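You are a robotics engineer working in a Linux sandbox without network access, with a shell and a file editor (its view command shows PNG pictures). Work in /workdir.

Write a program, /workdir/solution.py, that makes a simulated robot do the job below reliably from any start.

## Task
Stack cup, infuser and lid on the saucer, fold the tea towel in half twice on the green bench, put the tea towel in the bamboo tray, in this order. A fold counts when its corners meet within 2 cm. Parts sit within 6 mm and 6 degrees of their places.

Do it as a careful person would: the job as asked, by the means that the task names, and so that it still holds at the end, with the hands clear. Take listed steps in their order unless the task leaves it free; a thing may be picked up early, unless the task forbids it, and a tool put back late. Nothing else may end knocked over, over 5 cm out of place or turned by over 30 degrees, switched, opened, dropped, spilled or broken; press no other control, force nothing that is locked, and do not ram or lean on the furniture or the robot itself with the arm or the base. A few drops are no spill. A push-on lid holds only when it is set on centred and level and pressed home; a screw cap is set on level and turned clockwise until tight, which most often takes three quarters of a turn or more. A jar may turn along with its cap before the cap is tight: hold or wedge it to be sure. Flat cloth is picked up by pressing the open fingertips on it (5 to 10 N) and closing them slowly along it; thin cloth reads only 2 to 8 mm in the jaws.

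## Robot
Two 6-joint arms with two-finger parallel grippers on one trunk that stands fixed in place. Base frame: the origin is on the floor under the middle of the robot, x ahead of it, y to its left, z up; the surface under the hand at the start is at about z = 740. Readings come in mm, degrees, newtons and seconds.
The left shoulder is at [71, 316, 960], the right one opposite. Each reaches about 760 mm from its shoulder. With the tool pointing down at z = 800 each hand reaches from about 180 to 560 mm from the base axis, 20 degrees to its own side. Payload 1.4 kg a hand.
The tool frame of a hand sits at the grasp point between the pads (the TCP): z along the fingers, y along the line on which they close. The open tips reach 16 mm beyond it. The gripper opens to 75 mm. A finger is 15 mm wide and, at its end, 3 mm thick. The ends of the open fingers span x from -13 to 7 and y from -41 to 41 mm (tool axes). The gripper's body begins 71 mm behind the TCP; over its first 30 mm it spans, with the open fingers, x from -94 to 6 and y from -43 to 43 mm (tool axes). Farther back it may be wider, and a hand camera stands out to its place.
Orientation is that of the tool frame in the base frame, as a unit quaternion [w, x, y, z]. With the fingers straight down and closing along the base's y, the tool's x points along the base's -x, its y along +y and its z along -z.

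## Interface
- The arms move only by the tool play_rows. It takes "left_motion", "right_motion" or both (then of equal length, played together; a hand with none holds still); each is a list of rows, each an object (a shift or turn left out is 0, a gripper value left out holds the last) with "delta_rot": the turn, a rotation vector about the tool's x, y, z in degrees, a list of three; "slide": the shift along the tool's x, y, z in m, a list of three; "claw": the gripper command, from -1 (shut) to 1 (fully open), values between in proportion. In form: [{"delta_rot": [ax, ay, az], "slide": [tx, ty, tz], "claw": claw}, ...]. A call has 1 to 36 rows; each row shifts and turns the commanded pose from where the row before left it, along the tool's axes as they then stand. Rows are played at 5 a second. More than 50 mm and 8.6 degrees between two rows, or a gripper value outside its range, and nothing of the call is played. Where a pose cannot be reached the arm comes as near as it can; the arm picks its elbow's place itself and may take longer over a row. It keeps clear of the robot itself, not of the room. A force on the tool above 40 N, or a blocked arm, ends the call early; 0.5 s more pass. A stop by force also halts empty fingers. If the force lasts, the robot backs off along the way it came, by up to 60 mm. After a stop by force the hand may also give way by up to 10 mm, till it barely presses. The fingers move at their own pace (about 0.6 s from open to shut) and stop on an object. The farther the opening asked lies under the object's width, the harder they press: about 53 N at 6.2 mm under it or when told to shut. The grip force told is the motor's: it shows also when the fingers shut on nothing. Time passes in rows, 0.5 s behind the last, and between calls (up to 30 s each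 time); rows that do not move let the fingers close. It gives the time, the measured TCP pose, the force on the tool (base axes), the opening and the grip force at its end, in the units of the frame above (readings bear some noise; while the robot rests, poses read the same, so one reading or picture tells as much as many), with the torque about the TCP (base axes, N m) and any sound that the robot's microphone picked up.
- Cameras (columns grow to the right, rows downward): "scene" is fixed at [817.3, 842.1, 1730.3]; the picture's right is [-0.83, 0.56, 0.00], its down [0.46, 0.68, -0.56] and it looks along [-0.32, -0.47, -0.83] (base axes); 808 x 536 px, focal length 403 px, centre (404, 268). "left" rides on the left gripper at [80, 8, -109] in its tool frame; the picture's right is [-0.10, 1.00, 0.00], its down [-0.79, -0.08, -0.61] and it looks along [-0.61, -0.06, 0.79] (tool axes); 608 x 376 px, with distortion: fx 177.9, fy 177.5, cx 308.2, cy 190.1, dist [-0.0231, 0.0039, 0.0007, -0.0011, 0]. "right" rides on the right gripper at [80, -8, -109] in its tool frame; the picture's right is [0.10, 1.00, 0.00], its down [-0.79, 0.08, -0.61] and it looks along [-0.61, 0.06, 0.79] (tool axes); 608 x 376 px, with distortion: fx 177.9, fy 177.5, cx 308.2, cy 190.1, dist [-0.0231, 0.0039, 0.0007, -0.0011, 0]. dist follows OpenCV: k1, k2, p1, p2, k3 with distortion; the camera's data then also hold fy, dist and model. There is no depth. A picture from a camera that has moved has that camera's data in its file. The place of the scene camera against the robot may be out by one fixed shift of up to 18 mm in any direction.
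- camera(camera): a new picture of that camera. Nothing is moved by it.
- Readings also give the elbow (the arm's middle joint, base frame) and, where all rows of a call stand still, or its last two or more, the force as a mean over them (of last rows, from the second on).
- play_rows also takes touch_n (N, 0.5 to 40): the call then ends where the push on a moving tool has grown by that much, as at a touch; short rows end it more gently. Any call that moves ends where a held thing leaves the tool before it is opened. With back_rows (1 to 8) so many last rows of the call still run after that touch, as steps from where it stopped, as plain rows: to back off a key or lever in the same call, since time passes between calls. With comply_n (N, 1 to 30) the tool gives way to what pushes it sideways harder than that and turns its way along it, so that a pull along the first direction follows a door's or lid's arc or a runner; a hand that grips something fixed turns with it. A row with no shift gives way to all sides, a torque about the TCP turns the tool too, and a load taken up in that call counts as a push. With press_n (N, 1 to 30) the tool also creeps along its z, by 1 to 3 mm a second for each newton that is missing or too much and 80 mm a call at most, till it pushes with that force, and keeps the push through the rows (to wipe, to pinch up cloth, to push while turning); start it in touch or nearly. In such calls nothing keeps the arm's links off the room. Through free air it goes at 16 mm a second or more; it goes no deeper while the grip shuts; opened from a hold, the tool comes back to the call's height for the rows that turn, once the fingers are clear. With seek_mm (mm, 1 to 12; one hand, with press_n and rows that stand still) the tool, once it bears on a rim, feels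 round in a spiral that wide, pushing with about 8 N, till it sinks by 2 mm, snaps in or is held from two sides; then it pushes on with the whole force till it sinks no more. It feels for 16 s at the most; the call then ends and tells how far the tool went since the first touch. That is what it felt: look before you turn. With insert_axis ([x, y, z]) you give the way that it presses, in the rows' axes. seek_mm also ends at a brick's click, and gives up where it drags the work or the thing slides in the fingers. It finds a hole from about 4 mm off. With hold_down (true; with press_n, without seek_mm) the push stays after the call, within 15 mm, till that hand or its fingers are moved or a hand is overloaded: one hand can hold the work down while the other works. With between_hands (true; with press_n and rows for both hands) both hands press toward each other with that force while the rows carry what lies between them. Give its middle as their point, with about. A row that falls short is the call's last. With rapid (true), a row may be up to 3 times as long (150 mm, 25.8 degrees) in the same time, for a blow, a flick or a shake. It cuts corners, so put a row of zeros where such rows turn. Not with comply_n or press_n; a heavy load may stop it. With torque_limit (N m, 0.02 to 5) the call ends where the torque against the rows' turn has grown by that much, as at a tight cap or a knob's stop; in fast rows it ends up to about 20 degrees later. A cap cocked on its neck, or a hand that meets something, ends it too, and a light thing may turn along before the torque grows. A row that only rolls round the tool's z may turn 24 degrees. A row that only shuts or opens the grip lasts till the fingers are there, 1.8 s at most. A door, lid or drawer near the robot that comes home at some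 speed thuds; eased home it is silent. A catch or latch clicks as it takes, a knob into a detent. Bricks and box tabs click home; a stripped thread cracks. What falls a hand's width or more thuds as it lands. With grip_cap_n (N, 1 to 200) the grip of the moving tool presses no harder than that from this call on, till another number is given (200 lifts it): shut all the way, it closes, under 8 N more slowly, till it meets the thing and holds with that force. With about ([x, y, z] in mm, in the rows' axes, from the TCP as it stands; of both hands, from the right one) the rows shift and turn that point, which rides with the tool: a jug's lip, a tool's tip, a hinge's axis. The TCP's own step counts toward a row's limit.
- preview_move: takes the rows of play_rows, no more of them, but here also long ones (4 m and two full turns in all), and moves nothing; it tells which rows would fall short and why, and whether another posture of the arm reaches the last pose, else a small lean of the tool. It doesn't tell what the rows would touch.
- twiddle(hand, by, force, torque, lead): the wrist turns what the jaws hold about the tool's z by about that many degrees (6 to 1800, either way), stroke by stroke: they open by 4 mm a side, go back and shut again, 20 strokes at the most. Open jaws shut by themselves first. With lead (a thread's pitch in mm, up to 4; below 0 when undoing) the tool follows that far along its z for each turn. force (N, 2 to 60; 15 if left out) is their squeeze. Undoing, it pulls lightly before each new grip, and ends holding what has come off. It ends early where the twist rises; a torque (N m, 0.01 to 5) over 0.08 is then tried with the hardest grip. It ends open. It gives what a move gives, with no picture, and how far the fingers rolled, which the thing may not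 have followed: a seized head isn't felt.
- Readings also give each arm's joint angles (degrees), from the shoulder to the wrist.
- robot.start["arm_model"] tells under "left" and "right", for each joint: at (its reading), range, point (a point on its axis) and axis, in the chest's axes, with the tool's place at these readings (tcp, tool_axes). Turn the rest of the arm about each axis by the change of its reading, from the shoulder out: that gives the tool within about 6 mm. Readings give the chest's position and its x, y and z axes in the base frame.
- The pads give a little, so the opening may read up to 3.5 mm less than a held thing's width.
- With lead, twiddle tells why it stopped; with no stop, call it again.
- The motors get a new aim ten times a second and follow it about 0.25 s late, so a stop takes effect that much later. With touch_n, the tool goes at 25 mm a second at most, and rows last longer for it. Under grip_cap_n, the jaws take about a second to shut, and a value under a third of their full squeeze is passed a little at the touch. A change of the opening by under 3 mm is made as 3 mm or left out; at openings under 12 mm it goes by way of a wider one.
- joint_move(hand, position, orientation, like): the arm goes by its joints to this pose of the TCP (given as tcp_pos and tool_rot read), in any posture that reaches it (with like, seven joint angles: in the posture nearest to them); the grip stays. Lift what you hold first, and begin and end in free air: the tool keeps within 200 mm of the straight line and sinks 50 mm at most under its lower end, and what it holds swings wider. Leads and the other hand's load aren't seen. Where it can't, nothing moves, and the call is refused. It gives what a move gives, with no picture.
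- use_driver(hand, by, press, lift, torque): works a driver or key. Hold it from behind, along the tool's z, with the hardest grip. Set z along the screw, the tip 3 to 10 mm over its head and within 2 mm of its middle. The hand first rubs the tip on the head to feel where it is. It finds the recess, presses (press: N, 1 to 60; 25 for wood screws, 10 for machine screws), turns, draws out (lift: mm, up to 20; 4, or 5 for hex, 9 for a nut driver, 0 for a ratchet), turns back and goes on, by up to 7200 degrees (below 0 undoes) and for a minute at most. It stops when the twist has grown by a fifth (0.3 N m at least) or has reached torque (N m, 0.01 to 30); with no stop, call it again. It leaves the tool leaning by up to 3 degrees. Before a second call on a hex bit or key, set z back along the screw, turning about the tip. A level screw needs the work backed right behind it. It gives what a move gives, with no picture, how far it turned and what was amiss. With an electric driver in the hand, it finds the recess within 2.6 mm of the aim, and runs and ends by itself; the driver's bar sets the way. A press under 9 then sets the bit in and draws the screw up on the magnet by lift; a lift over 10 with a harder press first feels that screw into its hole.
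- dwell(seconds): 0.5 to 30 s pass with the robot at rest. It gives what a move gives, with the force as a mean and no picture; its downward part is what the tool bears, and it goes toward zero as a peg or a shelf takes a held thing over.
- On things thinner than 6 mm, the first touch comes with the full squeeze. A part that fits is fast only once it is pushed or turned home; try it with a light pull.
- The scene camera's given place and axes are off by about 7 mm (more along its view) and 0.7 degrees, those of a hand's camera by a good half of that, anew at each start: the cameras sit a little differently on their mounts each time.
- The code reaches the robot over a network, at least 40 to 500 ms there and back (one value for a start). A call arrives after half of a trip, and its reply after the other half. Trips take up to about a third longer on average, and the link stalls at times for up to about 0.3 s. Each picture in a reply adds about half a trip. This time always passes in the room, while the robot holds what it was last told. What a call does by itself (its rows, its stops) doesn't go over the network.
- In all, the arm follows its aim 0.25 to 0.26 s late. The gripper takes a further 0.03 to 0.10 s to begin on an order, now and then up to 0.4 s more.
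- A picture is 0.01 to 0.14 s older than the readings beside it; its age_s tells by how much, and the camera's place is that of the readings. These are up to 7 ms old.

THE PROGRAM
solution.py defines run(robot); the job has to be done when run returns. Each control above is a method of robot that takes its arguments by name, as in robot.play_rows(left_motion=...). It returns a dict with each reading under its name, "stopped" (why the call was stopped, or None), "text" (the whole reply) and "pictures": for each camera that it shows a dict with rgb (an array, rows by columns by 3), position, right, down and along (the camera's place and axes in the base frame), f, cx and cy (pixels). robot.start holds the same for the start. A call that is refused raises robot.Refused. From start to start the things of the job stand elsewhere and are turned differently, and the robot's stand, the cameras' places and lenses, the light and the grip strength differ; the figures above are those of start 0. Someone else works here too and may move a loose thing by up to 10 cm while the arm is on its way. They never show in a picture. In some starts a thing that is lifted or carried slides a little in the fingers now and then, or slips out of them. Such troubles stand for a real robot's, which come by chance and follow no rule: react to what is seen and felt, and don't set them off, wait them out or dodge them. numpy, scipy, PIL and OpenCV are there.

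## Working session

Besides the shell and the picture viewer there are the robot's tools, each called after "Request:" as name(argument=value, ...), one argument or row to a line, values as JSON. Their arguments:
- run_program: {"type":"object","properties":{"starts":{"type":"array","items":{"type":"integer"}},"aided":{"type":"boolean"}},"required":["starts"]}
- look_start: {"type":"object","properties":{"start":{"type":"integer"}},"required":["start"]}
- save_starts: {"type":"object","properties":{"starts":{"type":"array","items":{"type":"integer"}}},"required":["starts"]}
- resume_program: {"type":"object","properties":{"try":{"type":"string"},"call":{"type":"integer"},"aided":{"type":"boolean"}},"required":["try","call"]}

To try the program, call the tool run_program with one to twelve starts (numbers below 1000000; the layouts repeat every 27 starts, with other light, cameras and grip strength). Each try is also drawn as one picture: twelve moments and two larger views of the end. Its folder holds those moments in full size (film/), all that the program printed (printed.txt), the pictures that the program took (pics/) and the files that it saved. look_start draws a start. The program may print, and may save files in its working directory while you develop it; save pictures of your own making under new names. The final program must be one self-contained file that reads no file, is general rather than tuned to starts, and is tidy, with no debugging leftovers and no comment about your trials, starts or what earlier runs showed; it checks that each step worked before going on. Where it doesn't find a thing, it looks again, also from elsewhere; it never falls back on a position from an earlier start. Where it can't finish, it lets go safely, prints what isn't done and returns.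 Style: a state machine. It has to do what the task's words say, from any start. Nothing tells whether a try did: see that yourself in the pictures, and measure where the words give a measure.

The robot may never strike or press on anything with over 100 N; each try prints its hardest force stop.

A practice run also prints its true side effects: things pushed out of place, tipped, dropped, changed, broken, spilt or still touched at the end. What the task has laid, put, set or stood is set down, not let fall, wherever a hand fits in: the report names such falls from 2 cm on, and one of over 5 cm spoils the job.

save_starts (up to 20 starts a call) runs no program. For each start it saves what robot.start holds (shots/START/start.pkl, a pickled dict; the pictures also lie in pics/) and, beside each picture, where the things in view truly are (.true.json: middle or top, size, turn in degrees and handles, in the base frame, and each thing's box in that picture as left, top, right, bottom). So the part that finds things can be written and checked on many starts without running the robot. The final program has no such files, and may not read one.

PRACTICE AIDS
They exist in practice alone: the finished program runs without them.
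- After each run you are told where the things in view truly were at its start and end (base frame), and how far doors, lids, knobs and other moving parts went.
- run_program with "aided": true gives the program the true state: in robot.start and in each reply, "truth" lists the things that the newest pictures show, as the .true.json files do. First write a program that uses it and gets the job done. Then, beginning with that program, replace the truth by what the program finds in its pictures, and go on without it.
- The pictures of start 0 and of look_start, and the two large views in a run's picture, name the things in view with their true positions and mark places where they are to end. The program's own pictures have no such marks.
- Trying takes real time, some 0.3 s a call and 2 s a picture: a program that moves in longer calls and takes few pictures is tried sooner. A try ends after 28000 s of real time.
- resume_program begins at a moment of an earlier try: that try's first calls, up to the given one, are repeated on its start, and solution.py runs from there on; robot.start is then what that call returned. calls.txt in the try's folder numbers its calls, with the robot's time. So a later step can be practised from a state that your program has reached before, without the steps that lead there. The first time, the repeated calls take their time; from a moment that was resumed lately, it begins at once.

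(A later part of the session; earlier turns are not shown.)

```bash
cd /workdir; cat dev/xp.py dev/rec.py; cat solution.py; cat /tmp/v.py /tmp/v2.py /tmp/v3.py; cat dev/tutil.py
```

```text
import sys;sys.path.insert(0,'/workdir/dev')
from core import *
from rec import Rec
import os,time
np.set_printoptions(precision=1,suppress=True,linewidth=200)
START=int(os.getcwd().split('start')[-1].split('_')[0]) if 'start' in os.getcwd() else -1
def ok(h,p,m=3):
    q,o=inverse(h,p);return o<-2 and (q>JOINT_LOW+m).all() and (q<JOINT_HIGH-m).all()
def tiltfor(h,p,yaw,lo=0,lean=0):
    for t in range(lo,66,2):
        if ok(h,Pose(p,pointing_down(yaw,t,lean))): return t
def tip(p,R,h=0): return Pose(at(p,h)-16*R[:,2],R)
class X:
    def __init__(s,robot):
        s.r=Rec(robot);s.b=Body(s.r);s.r.body=s.b
    def towel(s,tag,*cams):
        r=s.r;r.tag=tag;s.b.look('scene');t=r.things().get('tea towel')
        for h in cams:
            s.b.look(h);t=t or r.things().get('tea towel')
        if not t: print(tag,'no truth');return
        C=np.array(t['own_corners']);print(f'[{len(r.log)}]',tag,C.astype(int).tolist(),t['top_z'],t['lies_open'],'d01,32,03,12',np.array([norm(C[i]-C[j]) for i,j in((0,1),(3,2),(0,3),(1,2))]));return C
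    def views(s,c):
        for x,z,tl,yw in((300,950,5,0),(420,930,15,-30)):
            s.b.move({h:[Pose(np.array([x,c[1]+230*SIDE[h],z]),pointing_down(yw*SIDE[h],tl))] for h in HANDS})
            for h in HANDS: s.b.look(h)
    def pinch(s,G,W,force=7,rows=8,look=True,above=60):
        b,r=s.b,s.r;H=list(G)
        up=lambda d:{h:G[h].shifted(d*UP) for h in H}
        b.move({h:[up(above)[h]] for h in H},opening=W);r.tag='above'
        for h in H: b.look(h)
        b.move({h:[up(10)[h]] for h in H},speed=100);b.settle(up(10),1.0);r.show('low',*H)
        ax={'insert_axis':(-UP@G[H[0]].R).tolist()}
        b.move({h:[up(3)[h]] for h in H},speed=40)
        b.play({h:[{}]*7 for h in H},press_n=force,**ax);r.show('press',*H);r.tag='press'
        if look:
            for h in H: b.look(h)
        for k in range(5):
            st=b.grip(H,0,max(2,int(rows*b.opening(H[0])/W)),press_n=force,**ax);r.show('pinch',*H)
            if not st: break
        r.tag='pinch'
        if look:
            for h in H: b.look(h)
def variant():
    import fcntl
    with open('/workdir/dev/queue.txt','r+') as f:
        fcntl.flock(f,fcntl.LOCK_EX);L=f.read().split('\n');f.seek(0);f.truncate();f.write('\n'.join(L[1:]))
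    print('VARIANT',L[0]);return eval(L[0])
def resumed(robot,run):
    import pickle
    p=[p for p in pickle.load(open(f'/workdir/runs/{run}/data.pkl','rb'))['pics'] if 'x' in p][-1]
    x=X.__new__(X);x.r=Rec(robot);b=x.b=x.r.body=Body.__new__(Body);b.robot=x.r;b.state=robot.start;b.chroma=p['chroma']
    b.calibration=Calibration([0,0]);b.calibration.x=p['x'];b.calibration.P=p['P'];return x
def fit(h,p,yaw,z,lo=0,lean=0):
    for t in range(lo,66,2):
        q=tip(p,pointing_down(yaw,t,lean),z)
        if ok(h,q,5): return q
    raise Exception('reach')
def swung(h,p,R,z,axis=None):
    if axis is None: axis=np.cross(unit((np.array(p[:2])-SHOULDER[h][:2]).tolist()+[0]),UP)
    for s in range(0,66,2):
        q=tip(p,turn(s*axis)@R,z)
        if ok(h,q,5): return q
    raise Exception('reach')
def arc(run,top,low,n=7):
    a=np.linspace(0,np.arccos(low/top),n+1)[1:];return list(zip(run*np.sin(a)/np.sin(a[-1]),top*np.cos(a)))
def squeeze(b,H,goal,step,**k):
    for _ in range(5):
        w={h:b.opening(h) for h in H};n=max(2,int(max(abs(v-goal) for v in w.values())/step))
        st=b.play({h:[{'claw':claw(o),'delta_rot':[0,0,.02*(-1)**i]} for i,o in enumerate(np.linspace(w[h],goal,n+1)[1:])]+[{}]*2 for h in H},**k)
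        if not st: break
def pinch2(x,G,W=75,F=7,step=3.75,above=60):
    b,r=x.b,x.r;H=list(G);up=lambda d:{h:G[h].shifted(d*UP) for h in H}
    b.move({h:[up(above)[h],up(12)[h]] for h in H},opening=W);b.settle(up(10),1.0);b.move({h:[up(4)[h]] for h in H},speed=40)
    ax={'insert_axis':(-UP@G[H[0]].R).tolist()}
    b.play({h:[{}]*6 for h in H},press_n=F,**ax);p0={h:b.pose(h).p for h in H};M=[r.last[h+'_moment'] for h in H]
    squeeze(b,H,0,step,press_n=F,**ax)
    print('pinch off',[(p0[h]-G[h].p).round(1).tolist() for h in H],'drift',[(b.pose(h).p-p0[h]).round(1).tolist() for h in H],'M',M,'w',[b.opening(h) for h in H],'g',[r.last[h+'_grasp_force'] for h in H])
def laypath(hang,low=12,drag=25):
    """(run,height) for tips; hang = cloth below the tips"""
    return [(0,hang+28),(95,hang-12),(95+.35*hang,.68*hang),(95+.62*hang,.33*hang),(95+.8*hang,low+4),(95+.8*hang+drag,low)]
"""Recorder proxy for experiments."""
import pickle,time,numpy as np
class Rec:
    def __init__(s,robot):
        s.r=robot;s.start=robot.start;s.Refused=robot.Refused;s.log=[];s.pics=[];s.last=robot.start;s.tag='';s.truth=robot.start.get('truth');s.t0=time.time();s.body=None
    def __getattr__(s,name):
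        f=getattr(s.r,name)
        def g(**k):
            r=f(**k)
            if 'truth' in r: s.truth=r['truth']
            if 't' in r: s.last=r
            s.log.append((name,k,{a:b for a,b in r.items() if a!='pictures'},s.tag))
            if name=='camera':
                c=k['camera'];p=dict(r['pictures'][c]);p.update(cam=c,tag=s.tag,call=len(s.log),truth=r.get('truth'),state={a:b for a,b in s.last.items() if a not in('pictures','truth')})
                if s.body is not None: p['x']=s.body.calibration.x.copy();p['P']=s.body.calibration.P.copy();p['chroma']=dict(s.body.chroma)
                s.pics.append(p)
            return r
        return g
    def things(s):
        t=s.truth;t=t['things'] if isinstance(t,dict) and 'things' in t else t
        return {x['name']:x for x in t}
    def show(s,tag,*hands):
        r=s.last;o=f"[{len(s.log)}] {tag} t={r['t']} real={time.time()-s.t0:.0f}"
        for h in hands: o+=f" | {h[0]} {s.body.pose(h).p.round(1)} F={r[h+'_wrist_force']} w={r[h+'_width']} g={r[h+'_grasp_force']}"
        print(o,r['stopped'] or '')
    def save(s): pickle.dump({'log':s.log,'pics':s.pics,'start':s.start},open('data.pkl','wb'))
import sys;sys.path.insert(0,'/workdir/dev')
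from xp import *
def run(robot):
    x=resumed(robot,'008_start0');b,r=x.b,x.r;V=variant()
    try:
        C=x.towel('start');A=(C[0]+C[1])/2;B=(C[2]+C[3])/2;ey=unit(B-A);ey[2]=0;ex=np.cross(ey,UP);yaw=heading(ex);L=norm(B-A)
        h='right'
        b.move({'left':[Pose(np.array([330,400,920.]),pointing_down(-40,20))],'right':[Pose(np.array([400,-50,900.]),pointing_down(yaw,10))]})
        m=(A+B)/2+V['u']*ex;R=pointing_down(yaw,V['tl'])
        pinch2(x,{h:tip(m,R)});C=x.towel('pinched',h);print('leaves',(C-b.pose(h).p)@ey)
        P=lambda v,z,l=0:swung(h,m+v*ey,turn(l*ex)@R,z,ex)
        b.move({h:[P(0,70)]},speed=100);C=x.towel('mid',h);print('leaves',(C-b.pose(h).p)@ey)
        path=laypath(200);v0=-170+path[-1][0]
        b.move({h:[P(30,150),P(v0,path[0][1])]},speed=100);r.show('top',h);x.towel('top',h)
        b.move({h:[P(v0-u,z,25) for u,z in path[1:]]},speed=100);r.show('down',h);x.towel('down',h)
        squeeze(b,[h],50,10);end=b.pose(h)
        b.move({h:[end.shifted(40*UP-25*ey),end.shifted(120*UP)]},speed=150);r.show('up',h)
        C=x.towel('fold2',h)
    finally: r.save()
import sys;sys.path.insert(0,'/workdir/dev')
from tutil import *
d=pickle.load(open(f'/workdir/runs/{sys.argv[1]}/data.pkl','rb'))
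cam=sys.argv[2];sel=eval(sys.argv[3]) if len(sys.argv)>3 else slice(None)
P=[p for p in d['pics'] if p['cam'] in cam.split(',')]
P=P[sel] if isinstance(sel,slice) else [P[i] for i in sel]
ims=[]
for p in P:
    im=np.array(p['rgb']).astype(np.uint8).copy()
    if p['cam']!='scene':
        im=np.ascontiguousarray(im[::-1,::-1]);
        if len(sys.argv)>5: im=cv2.resize(im[70:330,154:454],None,fx=2,fy=2,interpolation=cv2.INTER_CUBIC)
    cv2.putText(im,f"{p['cam'][0]} {p['tag']} #{p['call']}",(5,18),0,.6,(255,255,0),2);ims.append(im)
grid(ims,int(sys.argv[4]) if len(sys.argv)>4 else 3)
import sys;sys.path.insert(0,'/workdir/dev')
from tutil import *
ims=[]
for run in sys.argv[1].split(','):
    d=pickle.load(open(f'/workdir/runs/{run}/data.pkl','rb'))
    P=[p for p in d['pics'] if p['cam'] in sys.argv[2].split(',')];sel=eval(sys.argv[3])
    P=P[sel] if isinstance(sel,slice) else [P[i] for i in sel]
    for p in P:
        im=np.array(p['rgb']).astype(np.uint8)[::-1,::-1]
        im=cv2.resize(im[150:280,225:385],None,fx=2,fy=2,interpolation=cv2.INTER_CUBIC)
        cv2.putText(im,f"{p['cam'][0]} {p['tag']} #{p['call']}",(5,14),0,.5,(255,255,0),1);ims.append(im)
grid(ims,int(sys.argv[4]))
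import sys;sys.path.insert(0,'/workdir/dev')
from tutil import *
ims=[]
for run in sys.argv[1].split(','):
    d=pickle.load(open(f'/workdir/runs/{run}/data.pkl','rb'))
    for item in sys.argv[2].split(','):
        cam,tag=item.split(':')
        p=[p for p in d['pics'] if p['cam'][0]==cam and p['tag']==tag][-1];im=np.array(p['rgb']).astype(np.uint8)
        if cam=='s':
            t=tr(p['truth']).get('tea towel');c=Picture(p,campose(p)).project(np.array([t['centre']]))[0].astype(int) if t else np.array([400,268])
            im=np.pad(im,((100,100),(100,100),(0,0)))[c[1]+40:c[1]+160,c[0]+30:c[0]+170];im=cv2.resize(im,(364,312),interpolation=cv2.INTER_CUBIC)
        else: im=cv2.resize(im[::-1,::-1][116:376,150:454],(364,312),interpolation=cv2.INTER_CUBIC)
        cv2.putText(im,f"{run[:3]} {cam} {tag}",(5,14),0,.5,(255,255,0),1);ims.append(im)
grid(ims,len(sys.argv[2].split(',')))
import sys,pickle,json,time;sys.path.insert(0,'/workdir/dev')
from core import *
np.set_printoptions(precision=2,suppress=True,linewidth=200)
def campose(p):
    u,_,v=np.linalg.svd(np.c_[p['right'],p['down'],p['along']]);return Pose(np.array(p['position']),u@v)
def readpose(st,h,p=None):
    R=Rotation.from_quat(st[h+'_tool_rot'],scalar_first=True).as_matrix()
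    return Pose(np.array(st[h+'_tcp_pos']),R)
def shot(s):
    d=pickle.load(open(f'/workdir/shots/{s}/start.pkl','rb'));T={}
    for c in['scene','left','right']:
        T.update({x['name']:x for x in json.load(open(f'/workdir/shots/{s}/pics/000_{c}.true.json'))['things']})
    return d,T
def tr(r):
    t=r['truth'] if isinstance(r,dict) and 'truth' in r else r;t=t['things'] if isinstance(t,dict) and 'things' in t else t
    return {x['name']:x for x in t}
def grid(ims,cols,name='/tmp/a.png',k=1):
    ims=[np.clip(i,0,255).astype(np.uint8) for i in ims];h=max(i.shape[0] for i in ims);w=max(i.shape[1] for i in ims)
    ims=[np.pad(i if i.ndim==3 else np.dstack([i]*3),((0,h-i.shape[0]),(0,w-i.shape[1]),(0,0))) for i in ims]
    while len(ims)%cols: ims.append(ims[0]*0)
    m=np.vstack([np.hstack(ims[i:i+cols]) for i in range(0,len(ims),cols)])
    if k!=1: m=cv2.resize(m,None,fx=k,fy=k,interpolation=cv2.INTER_AREA if k<1 else cv2.INTER_CUBIC)
    cv2.imwrite(name,m[...,::-1])
def dots(im,uv,col=(255,0,0),r=1):
    for u in np.reshape(uv,(-1,2)): cv2.circle(im,(int(round(np.clip(u[0],-999,9999))),int(round(np.clip(u[1],-999,9999)))),r,col,-1)
```

View /workdir/start0/pics/000_scene.png

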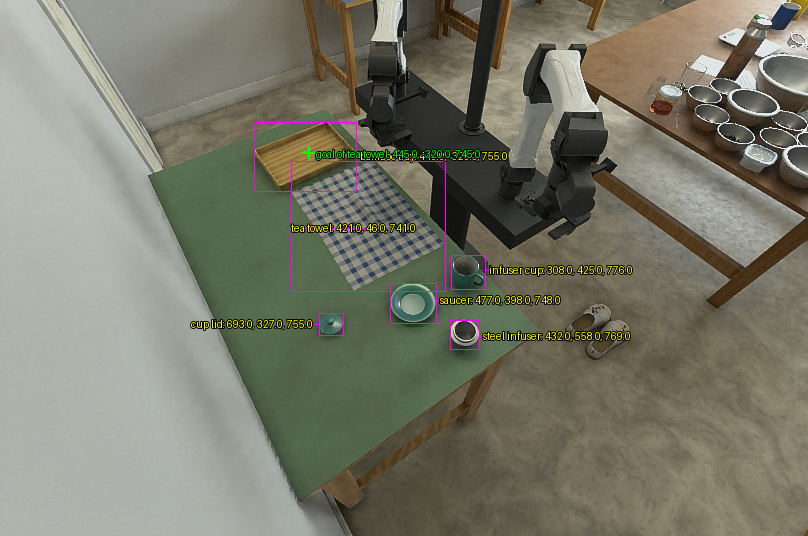

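```bash
cd /workdir; python3 /tmp/v3.py 009_start0,014_start0,015_start0 s:start,s:top,s:down,s:fold2 2>&1 | tail -3; cat runs/009_start0/printed.txt | tail -20; cat runs/015_start0/printed.txt | tail; ls runs/015_start0 runs/015_start0/film
```

```text
    p=[p for p in d['pics'] if p['cam'][0]==cam and p['tag']==tag][-1];im=np.array(p['rgb']).astype(np.uint8)
      ~~~~~~~~~~~~~~~~~~~~~~~~~~~~~~~~~~~~~~~~~~~~~~~~~~~~~~~~~~~~^^^^
IndexError: list index out of range
VARIANT dict(kind='mid',u=78)
[1] start [[356, -178, 742], [361, -179, 741], [381, 279, 741], [374, 276, 745]] 768.0 0.51 d01,32,03,12 [  5.2   8.6 454.4 458.4]
[8] low t=57.9 real=14 | l [444.4  44.4 768.6] F=[3.1, -2.2, 0.5] w=49.9 g=0.1 
[10] press t=61.4 real=21 | l [441.9  46.6 758.8] F=[-0.6, 1.4, 9.3] w=49.9 g=0.0 
[11] pinch t=68.7 real=58 | l [442.9  44.4 759.4] F=[1.2, -0.3, 8.3] w=4.7 g=9.0 
[14] pinched [[359, -162, 742], [363, -163, 741], [391, 251, 741], [384, 248, 745]] 787.0 0.46 d01,32,03,12 [  4.2   8.6 410.8 414.9]
[18] half [[370, -102, 742], [374, -103, 741], [402, 203, 741], [395, 199, 745]] 883.0 0.33 d01,32,03,12 [  4.2   9.  302.1 307.3]
[19] top t=77.0 real=109 | l [442.9  17.5 968. ] F=[-3.0, 2.0, -1.9] w=4.2 g=6.3 
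[22] top [[423, -19, 741], [429, -9, 741], [435, 53, 741], [428, 52, 744]] 987.0 0.08 d01,32,03,12 [11.7  7.7 71.2 62.3]
[23] top t=79.8 real=125 | l [437.9  16.3 980.9] F=[5.9, -4.1, 2.5] w=4.2 g=7.0 
[26] top [[422, -2, 742], [434, 0, 741], [428, 27, 741], [427, 27, 746]] 1000.0 0.07 d01,32,03,12 [12.2  5.1 29.7 27.7]
[27] lay t=84.5 real=147 | l [444.  127.  894.9] F=[3.1, -2.9, 0.1] w=4.2 g=6.6 
[30] laying [[412, 21, 741], [425, 23, 741], [417, 30, 742], [421, 41, 741]] 908.0 0.13 d01,32,03,12 [13.2 11.7 21.9 10.7]
[31] down t=89.5 real=170 | l [454.5 219.6 769.6] F=[-2.9, 0.5, 2.0] w=4.2 g=5.9 
[34] down [[410, 22, 741], [424, 24, 741], [416, 31, 742], [420, 42, 741]] 791.0 0.21 d01,32,03,12 [14.1 11.7 22.4 10.7]
[36] up t=95.0 real=188 | l [415.6 217.7 888.4] F=[3.9, -1.4, -0.5] w=50.2 g=0.0 
[39] up [[410, 22, 741], [424, 24, 741], [416, 31, 742], [420, 42, 741]] 784.0 0.23 d01,32,03,12 [14.1 11.7 22.4 10.7]
[11] pinched [[347, -143, 742], [351, -144, 741], [368, 250, 741], [358, 235, 745]] 774.0 0.44 d01,32,03,12 [  4.2  18.5 378.2 394.4]
leaves [-192.5 -193.4  201.   185.6]
[14] mid [[347, -123, 742], [351, -124, 741], [364, 236, 741], [354, 221, 745]] 829.0 0.4 d01,32,03,12 [  4.2  18.5 344.1 360.2]
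leaves [-173.  -173.9  186.3  170.9]
[15] top t=76.3 real=88 | r [429.7 144.7 976.8] F=[-2.6, -2.4, -2.3] w=3.1 g=22.2 
[17] top [[389, 124, 764], [388, 125, 765], [346, 149, 773], [351, 165, 780]] 988.0 0.07 d01,32,03,12 [ 1.7 18.2 58.1 49. ]
[18] down t=82.6 real=115 | r [ 418.8 -120.5  770.8] F=[-1.0, 0.0, 0.4] w=3.1 g=22.9 
[20] down [[376, 65, 741], [378, 70, 742], [337, 79, 741], [344, 75, 744]] 780.0 0.26 d01,32,03,12 [ 5.5  8.6 33.7 42. ]
[22] up t=92.7 real=139 | r [ 417.3 -122.4  887.9] F=[0.1, -0.6, -1.8] w=50.2 g=0.0 
[24] fold2 [[376, 66, 741], [378, 70, 742], [337, 79, 741], [344, 76, 744]] 772.0 0.27 d01,32,03,12 [ 4.6  8.2 33.7 42. ]
runs/015_start0:
calls.txt
data.pkl
film
film.png
pics
printed.txt
solution.py

runs/015_start0/film:
00_44s.png
01_47s.png
02_53s.png
03_59s.png
04_69s.png
05_70s.png
06_77s.png
07_83s.png
08_83s.png
09_91s.png
10_93s.png
11_94s.png
```

```bash
cd /workdir; python3 - <<'E'
import pickle
for r in ['005_start0','005_start16','006_start0','006_start5','007_start0','007_start10','008_start0','008_start10','009_start0','010_start0','011_start0','011_start10','015_start0']:
    d=pickle.load(open(f'runs/{r}/data.pkl','rb'))
    print(r,[(i,p['cam'][0],p['tag']) for i,p in enumerate(d['pics'])][-28:])
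E
cat runs/008_start0/solution.py; cat runs/008_start0/printed.txt
```

```text
005_start0 [(1, 'l', 'start'), (2, 'r', 'start'), (3, 'l', 'start'), (4, 'r', 'start'), (5, 'l', 'start'), (6, 'r', 'start'), (7, 'l', 'above'), (8, 'r', 'above'), (9, 'l', 'above'), (10, 'l', 'above'), (11, 'r', 'above'), (12, 'r', 'above'), (13, 's', 'pinched'), (14, 's', 'lift'), (15, 'l', 'lift'), (16, 'r', 'lift'), (17, 's', 'top'), (18, 'l', 'top'), (19, 'r', 'top'), (20, 's', 'down'), (21, 'l', 'down'), (22, 'r', 'down'), (23, 's', 'open'), (24, 'l', 'open'), (25, 'r', 'open'), (26, 's', 'up'), (27, 'l', 'up'), (28, 'r', 'up')]
005_start16 [(1, 'l', 'start'), (2, 'r', 'start'), (3, 'l', 'start'), (4, 'r', 'start'), (5, 'l', 'start'), (6, 'r', 'start'), (7, 'l', 'above'), (8, 'r', 'above'), (9, 'l', 'above'), (10, 'l', 'above'), (11, 'r', 'above'), (12, 'r', 'above'), (13, 's', 'pinched'), (14, 's', 'lift'), (15, 'l', 'lift'), (16, 'r', 'lift'), (17, 's', 'top'), (18, 'l', 'top'), (19, 'r', 'top'), (20, 's', 'down'), (21, 'l', 'down'), (22, 'r', 'down'), (23, 's', 'open'), (24, 'l', 'open'), (25, 'r', 'open'), (26, 's', 'up'), (27, 'l', 'up'), (28, 'r', 'up')]
006_start0 [(2, 'r', 'start'), (3, 'l', 'start'), (4, 'r', 'start'), (5, 'l', 'above'), (6, 'r', 'above'), (7, 'l', 'press'), (8, 'r', 'press'), (9, 'l', 'pinch'), (10, 'r', 'pinch'), (11, 's', 'pinched'), (12, 's', 'half'), (13, 'l', 'half'), (14, 'r', 'half'), (15, 's', 'top'), (16, 'l', 'top'), (17, 'r', 'top'), (18, 's', 'laying'), (19, 'l', 'laying'), (20, 'r', 'laying'), (21, 's', 'down'), (22, 'l', 'down'), (23, 'r', 'down'), (24, 's', 'open'), (25, 'l', 'open'), (26, 'r', 'open'), (27, 's', 'up'), (28, 'l', 'up'), (29, 'r', 'up')]
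006_start5 [(0, 's', 'start'), (1, 'l', 'start'), (2, 'r', 'start'), (3, 'l', 'start'), (4, 'r', 'start'), (5, 'l', 'above'), (6, 'r', 'above'), (7, 'l', 'press'), (8, 'r', 'press'), (9, 'l', 'pinch'), (10, 'r', 'pinch'), (11, 's', 'pinched'), (12, 's', 'top'), (13, 'l', 'top'), (14, 'r', 'top'), (15, 's', 'down'), (16, 'l', 'down'), (17, 'r', 'down'), (18, 's', 'open'), (19, 'l', 'open'), (20, 'r', 'open'), (21, 's', 'up'), (22, 'l', 'up'), (23, 'r', 'up')]
007_start0 [(0, 's', 'start'), (1, 'l', 'start'), (2, 'r', 'start'), (3, 'l', 'start'), (4, 'r', 'start'), (5, 'l', 'W75 t0 y-90 F7 n15'), (6, 'l', 'W75 t0 y-90 F7 n15'), (7, 'l', 'W75 t0 y-90 F7 n15'), (8, 'r', 'W75 t20 y90 F7 n15'), (9, 'r', 'W75 t20 y90 F7 n15'), (10, 'r', 'W75 t20 y90 F7 n15'), (11, 'l', 'W50 t0 y-90 F7 n15'), (12, 'l', 'W50 t0 y-90 F7 n15'), (13, 'l', 'W50 t0 y-90 F7 n15'), (14, 'r', 'W50 t20 y90 F7 n15'), (15, 'r', 'W50 t20 y90 F7 n15'), (16, 'r', 'W50 t20 y90 F7 n15'), (17, 'l', 'W50 t20 y0 F7 n15'), (18, 'l', 'W50 t20 y0 F7 n15'), (19, 'l', 'W50 t20 y0 F7 n15'), (20, 'r', 'W75 t0 y0 F7 n15'), (21, 'r', 'W75 t0 y0 F7 n15'), (22, 'r', 'W75 t0 y0 F7 n15')]
007_start10 [(0, 's', 'start'), (1, 'l', 'start'), (2, 'r', 'start'), (3, 'l', 'start'), (4, 'r', 'start'), (5, 'l', 'W30 t25 y-90 F7 n15'), (6, 'l', 'W30 t25 y-90 F7 n15'), (7, 'l', 'W30 t25 y-90 F7 n15'), (8, 'r', 'W50 t0 y90 F4 n15'), (9, 'r', 'W50 t0 y90 F4 n15'), (10, 'r', 'W50 t0 y90 F4 n15'), (11, 'l', 'W50 t0 y-90 F12 n15'), (12, 'l', 'W50 t0 y-90 F12 n15'), (13, 'l', 'W50 t0 y-90 F12 n15'), (14, 'r', 'W50 t0 y90 F7 n3'), (15, 'r', 'W50 t0 y90 F7 n3'), (16, 'r', 'W50 t0 y90 F7 n3'), (17, 'l', 'W50 t0 y0 F7 n30'), (18, 'l', 'W50 t0 y0 F7 n30'), (19, 'l', 'W50 t0 y0 F7 n30'), (20, 'r', 'W30 t30 y0 F7 n10'), (21, 'r', 'W30 t30 y0 F7 n10'),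 (22, 'r', 'W30 t30 y0 F7 n10')]
008_start0 [(0, 's', 'start'), (1, 'l', 'start'), (2, 'r', 'start'), (3, 'l', 'start'), (4, 'r', 'start'), (5, 'l', 'above'), (6, 'r', 'above'), (7, 's', 'pinched'), (8, 'l', 'pinched'), (9, 'r', 'pinched'), (10, 's', 'top'), (11, 'l', 'top'), (12, 'r', 'top'), (13, 's', 'laying'), (14, 'l', 'laying'), (15, 'r', 'laying'), (16, 's', 'down'), (17, 'l', 'down'), (18, 'r', 'down'), (19, 's', 'up'), (20, 'l', 'up'), (21, 'r', 'up')]
008_start10 [(0, 's', 'start'), (1, 'l', 'start'), (2, 'r', 'start'), (3, 'l', 'start'), (4, 'r', 'start'), (5, 'l', 'above'), (6, 'r', 'above'), (7, 's', 'pinched'), (8, 'l', 'pinched'), (9, 'r', 'pinched'), (10, 's', 'top'), (11, 'l', 'top'), (12, 'r', 'top'), (13, 's', 'laying'), (14, 'l', 'laying'), (15, 'r', 'laying'), (16, 's', 'down'), (17, 'l', 'down'), (18, 'r', 'down'), (19, 's', 'up'), (20, 'l', 'up'), (21, 'r', 'up')]
009_start0 [(0, 's', 'start'), (1, 'l', 'above'), (2, 's', 'pinched'), (3, 'l', 'pinched'), (4, 'r', 'pinched'), (5, 's', 'half'), (6, 'l', 'half'), (7, 'r', 'half'), (8, 's', 'top'), (9, 'l', 'top'), (10, 'r', 'top'), (11, 's', 'top'), (12, 'l', 'top'), (13, 'r', 'top'), (14, 's', 'laying'), (15, 'l', 'laying'), (16, 'r', 'laying'), (17, 's', 'down'), (18, 'l', 'down'), (19, 'r', 'down'), (20, 's', 'up'), (21, 'l', 'up'), (22, 'r', 'up')]
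010_start0 [(0, 's', 'start'), (1, 'r', 'above'), (2, 's', 'pinched'), (3, 'l', 'pinched'), (4, 'r', 'pinched'), (5, 's', 'half'), (6, 'l', 'half'), (7, 'r', 'half'), (8, 's', 'top'), (9, 'l', 'top'), (10, 'r', 'top'), (11, 's', 'laying'), (12, 'l', 'laying'), (13, 'r', 'laying'), (14, 's', 'down'), (15, 'l', 'down'), (16, 'r', 'down'), (17, 's', 'up'), (18, 'l', 'up'), (19, 'r', 'up')]
011_start0 [(14, 's', 'pinched2'), (15, 'l', 'pinched2'), (16, 'r', 'pinched2'), (17, 's', 'top'), (18, 'l', 'top'), (19, 'r', 'top'), (20, 's', 'down'), (21, 'l', 'down'), (22, 'r', 'down'), (23, 's', 'fold2'), (24, 'l', 'fold2'), (25, 'r', 'fold2'), (26, 'r', 'above'), (27, 'r', 'press'), (28, 'r', 'pinch'), (29, 's', 'pinched3'), (30, 's', 'top'), (31, 'l', 'top'), (32, 'r', 'top'), (33, 's', 'over'), (34, 'l', 'over'), (35, 'r', 'over'), (36, 's', 'down'), (37, 'l', 'down'), (38, 'r', 'down'), (39, 's', 'end'), (40, 'l', 'end'), (41, 'r', 'end')]
011_start10 [(14, 's', 'pinched2'), (15, 'l', 'pinched2'), (16, 'r', 'pinched2'), (17, 's', 'top'), (18, 'l', 'top'), (19, 'r', 'top'), (20, 's', 'down'), (21, 'l', 'down'), (22, 'r', 'down'), (23, 's', 'fold2'), (24, 'l', 'fold2'), (25, 'r', 'fold2'), (26, 'r', 'above'), (27, 'r', 'press'), (28, 'r', 'pinch'), (29, 's', 'pinched3'), (30, 's', 'top'), (31, 'l', 'top'), (32, 'r', 'top'), (33, 's', 'over'), (34, 'l', 'over'), (35, 'r', 'over'), (36, 's', 'down'), (37, 'l', 'down'), (38, 'r', 'down'), (39, 's', 'end'), (40, 'l', 'end'), (41, 'r', 'end')]
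015_start0 [(0, 's', 'start'), (1, 's', 'pinched'), (2, 'r', 'pinched'), (3, 's', 'mid'), (4, 'r', 'mid'), (5, 's', 'top'), (6, 'r', 'top'), (7, 's', 'down'), (8, 'r', 'down'), (9, 's', 'fold2'), (10, 'r', 'fold2')]
import sys;sys.path.insert(0,'/workdir/dev')
from xp import *
def run(robot):
    x=X(robot);b,r=x.b,x.r
    try:
        C=x.towel('start');c=C.mean(0);x.views(c)
        ex=unit(C[1]+C[2]-C[0]-C[3]);ex[2]=0;ey=np.cross(UP,ex);yaw=heading(ex)
        far={'right':C[1],'left':C[2]};near={'right':C[0],'left':C[3]}
        W=50;inset=40 if START==0 else 85
        G={h:tip((far[h]+near[h])/2-SIDE[h]*inset*ey,pointing_down(yaw-90*SIDE[h],0)) for h in HANDS}
        x.pinch(G,W,rows=5,look=False);x.towel('pinched',*HANDS)
        b.move({h:[G[h].shifted(150*UP)] for h in HANDS},speed=80);r.show('top',*HANDS);x.towel('top',*HANDS)
        s=1 if START==0 else -1
        b.move({h:[G[h].shifted(165*UP-s*60*ex),G[h].shifted(125*UP-s*40*ex),G[h].shifted(60*UP+s*25*ex)] for h in HANDS},speed=80);x.towel('laying',*HANDS)
        b.move({h:[G[h].shifted(20*UP+s*55*ex),G[h].shifted(8*UP+s*60*ex)] for h in HANDS},speed=80);r.show('down',*HANDS);x.towel('down',*HANDS)
        b.grip(HANDS,W,3)
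        b.move({h:[b.pose(h).shifted(70*UP),b.pose(h).shifted(150*UP)] for h in HANDS},speed=120);r.show('up',*HANDS)
        C=x.towel('up',*HANDS)
    finally: r.save()
[1] start [[256, -173, 741], [566, -190, 741], [589, 267, 741], [275, 281, 743]] 752.0 0.99 d01,32,03,12 [310.5 314.3 454.4 457.6]
[14] low t=16.1 real=23 | l [429.3 233.6 766.2] F=[-1.1, 0.6, 0.6] w=49.9 g=0.1 | r [ 413.1 -141.6  765.7] F=[0.8, 0.1, -1.0] w=49.9 g=0.1 
[16] press t=19.4 real=32 | l [429.9 234.9 757.7] F=[-2.5, -1.7, 10.4] w=49.9 g=0.1 | r [ 414.2 -142.1  758.2] F=[-1.0, 1.4, 8.9] w=49.9 g=0.0 
[17] pinch t=27.1 real=79 | l [431.1 236.1 757.6] F=[-1.6, -0.6, 8.6] w=2.1 g=53.0 | r [ 413.6 -142.7  758.2] F=[-1.0, -0.8, 7.9] w=2.3 g=7.9 
[20] pinched [[269, -175, 741], [547, -189, 741], [571, 269, 741], [290, 282, 743]] 758.0 0.9 d01,32,03,12 [278.4 281.3 457.5 458.6]
[21] top t=31.7 real=102 | l [429.5 233.3 900.1] F=[-0.5, 0.0, -0.6] w=2.1 g=52.8 | r [ 412.9 -141.3  899. ] F=[-2.0, 0.4, -1.0] w=2.3 g=7.7 
[24] top [[387, -179, 741], [432, -182, 741], [447, 275, 741], [412, 275, 742]] 896.0 0.19 d01,32,03,12 [ 45.1  35.  454.7 457.2]
[28] laying [[355, -178, 742], [361, -179, 741], [381, 279, 741], [373, 276, 745]] 817.0 0.33 d01,32,03,12 [  6.2   9.4 454.4 458.4]
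[29] down t=40.6 real=138 | l [490.3 230.7 765.3] F=[-3.4, 1.4, 1.7] w=2.1 g=52.1 | r [ 471.7 -143.5  764.6] F=[-4.4, -1.8, 0.7] w=2.3 g=8.0 
[32] down [[356, -178, 742], [361, -179, 741], [381, 279, 741], [374, 276, 745]] 770.0 0.44 d01,32,03,12 [  5.2   8.6 454.4 458.4]
[34] up t=46.7 real=159 | l [490.4 230.8 912.2] F=[-1.5, 0.5, -1.7] w=49.9 g=0.2 | r [ 473.9 -143.7  912.2] F=[1.5, 0.2, 0.2] w=50.4 g=0.0 
[37] up [[356, -178, 742], [361, -179, 741], [381, 279, 741], [374, 276, 745]] 768.0 0.51 d01,32,03,12 [  5.2   8.6 454.4 458.4]
```

```bash
cd /workdir; python3 /tmp/v.py 009_start0 left,right,scene '[1,3,6,7,9,10,15,16,18,19,21,22]' 3; cp /tmp/a.png /tmp/b.png; python3 /tmp/v.py 005_start16 left,right,scene '[13,14,15,17,18,20,21,24,27]' 3
```

```text
(no output)
```

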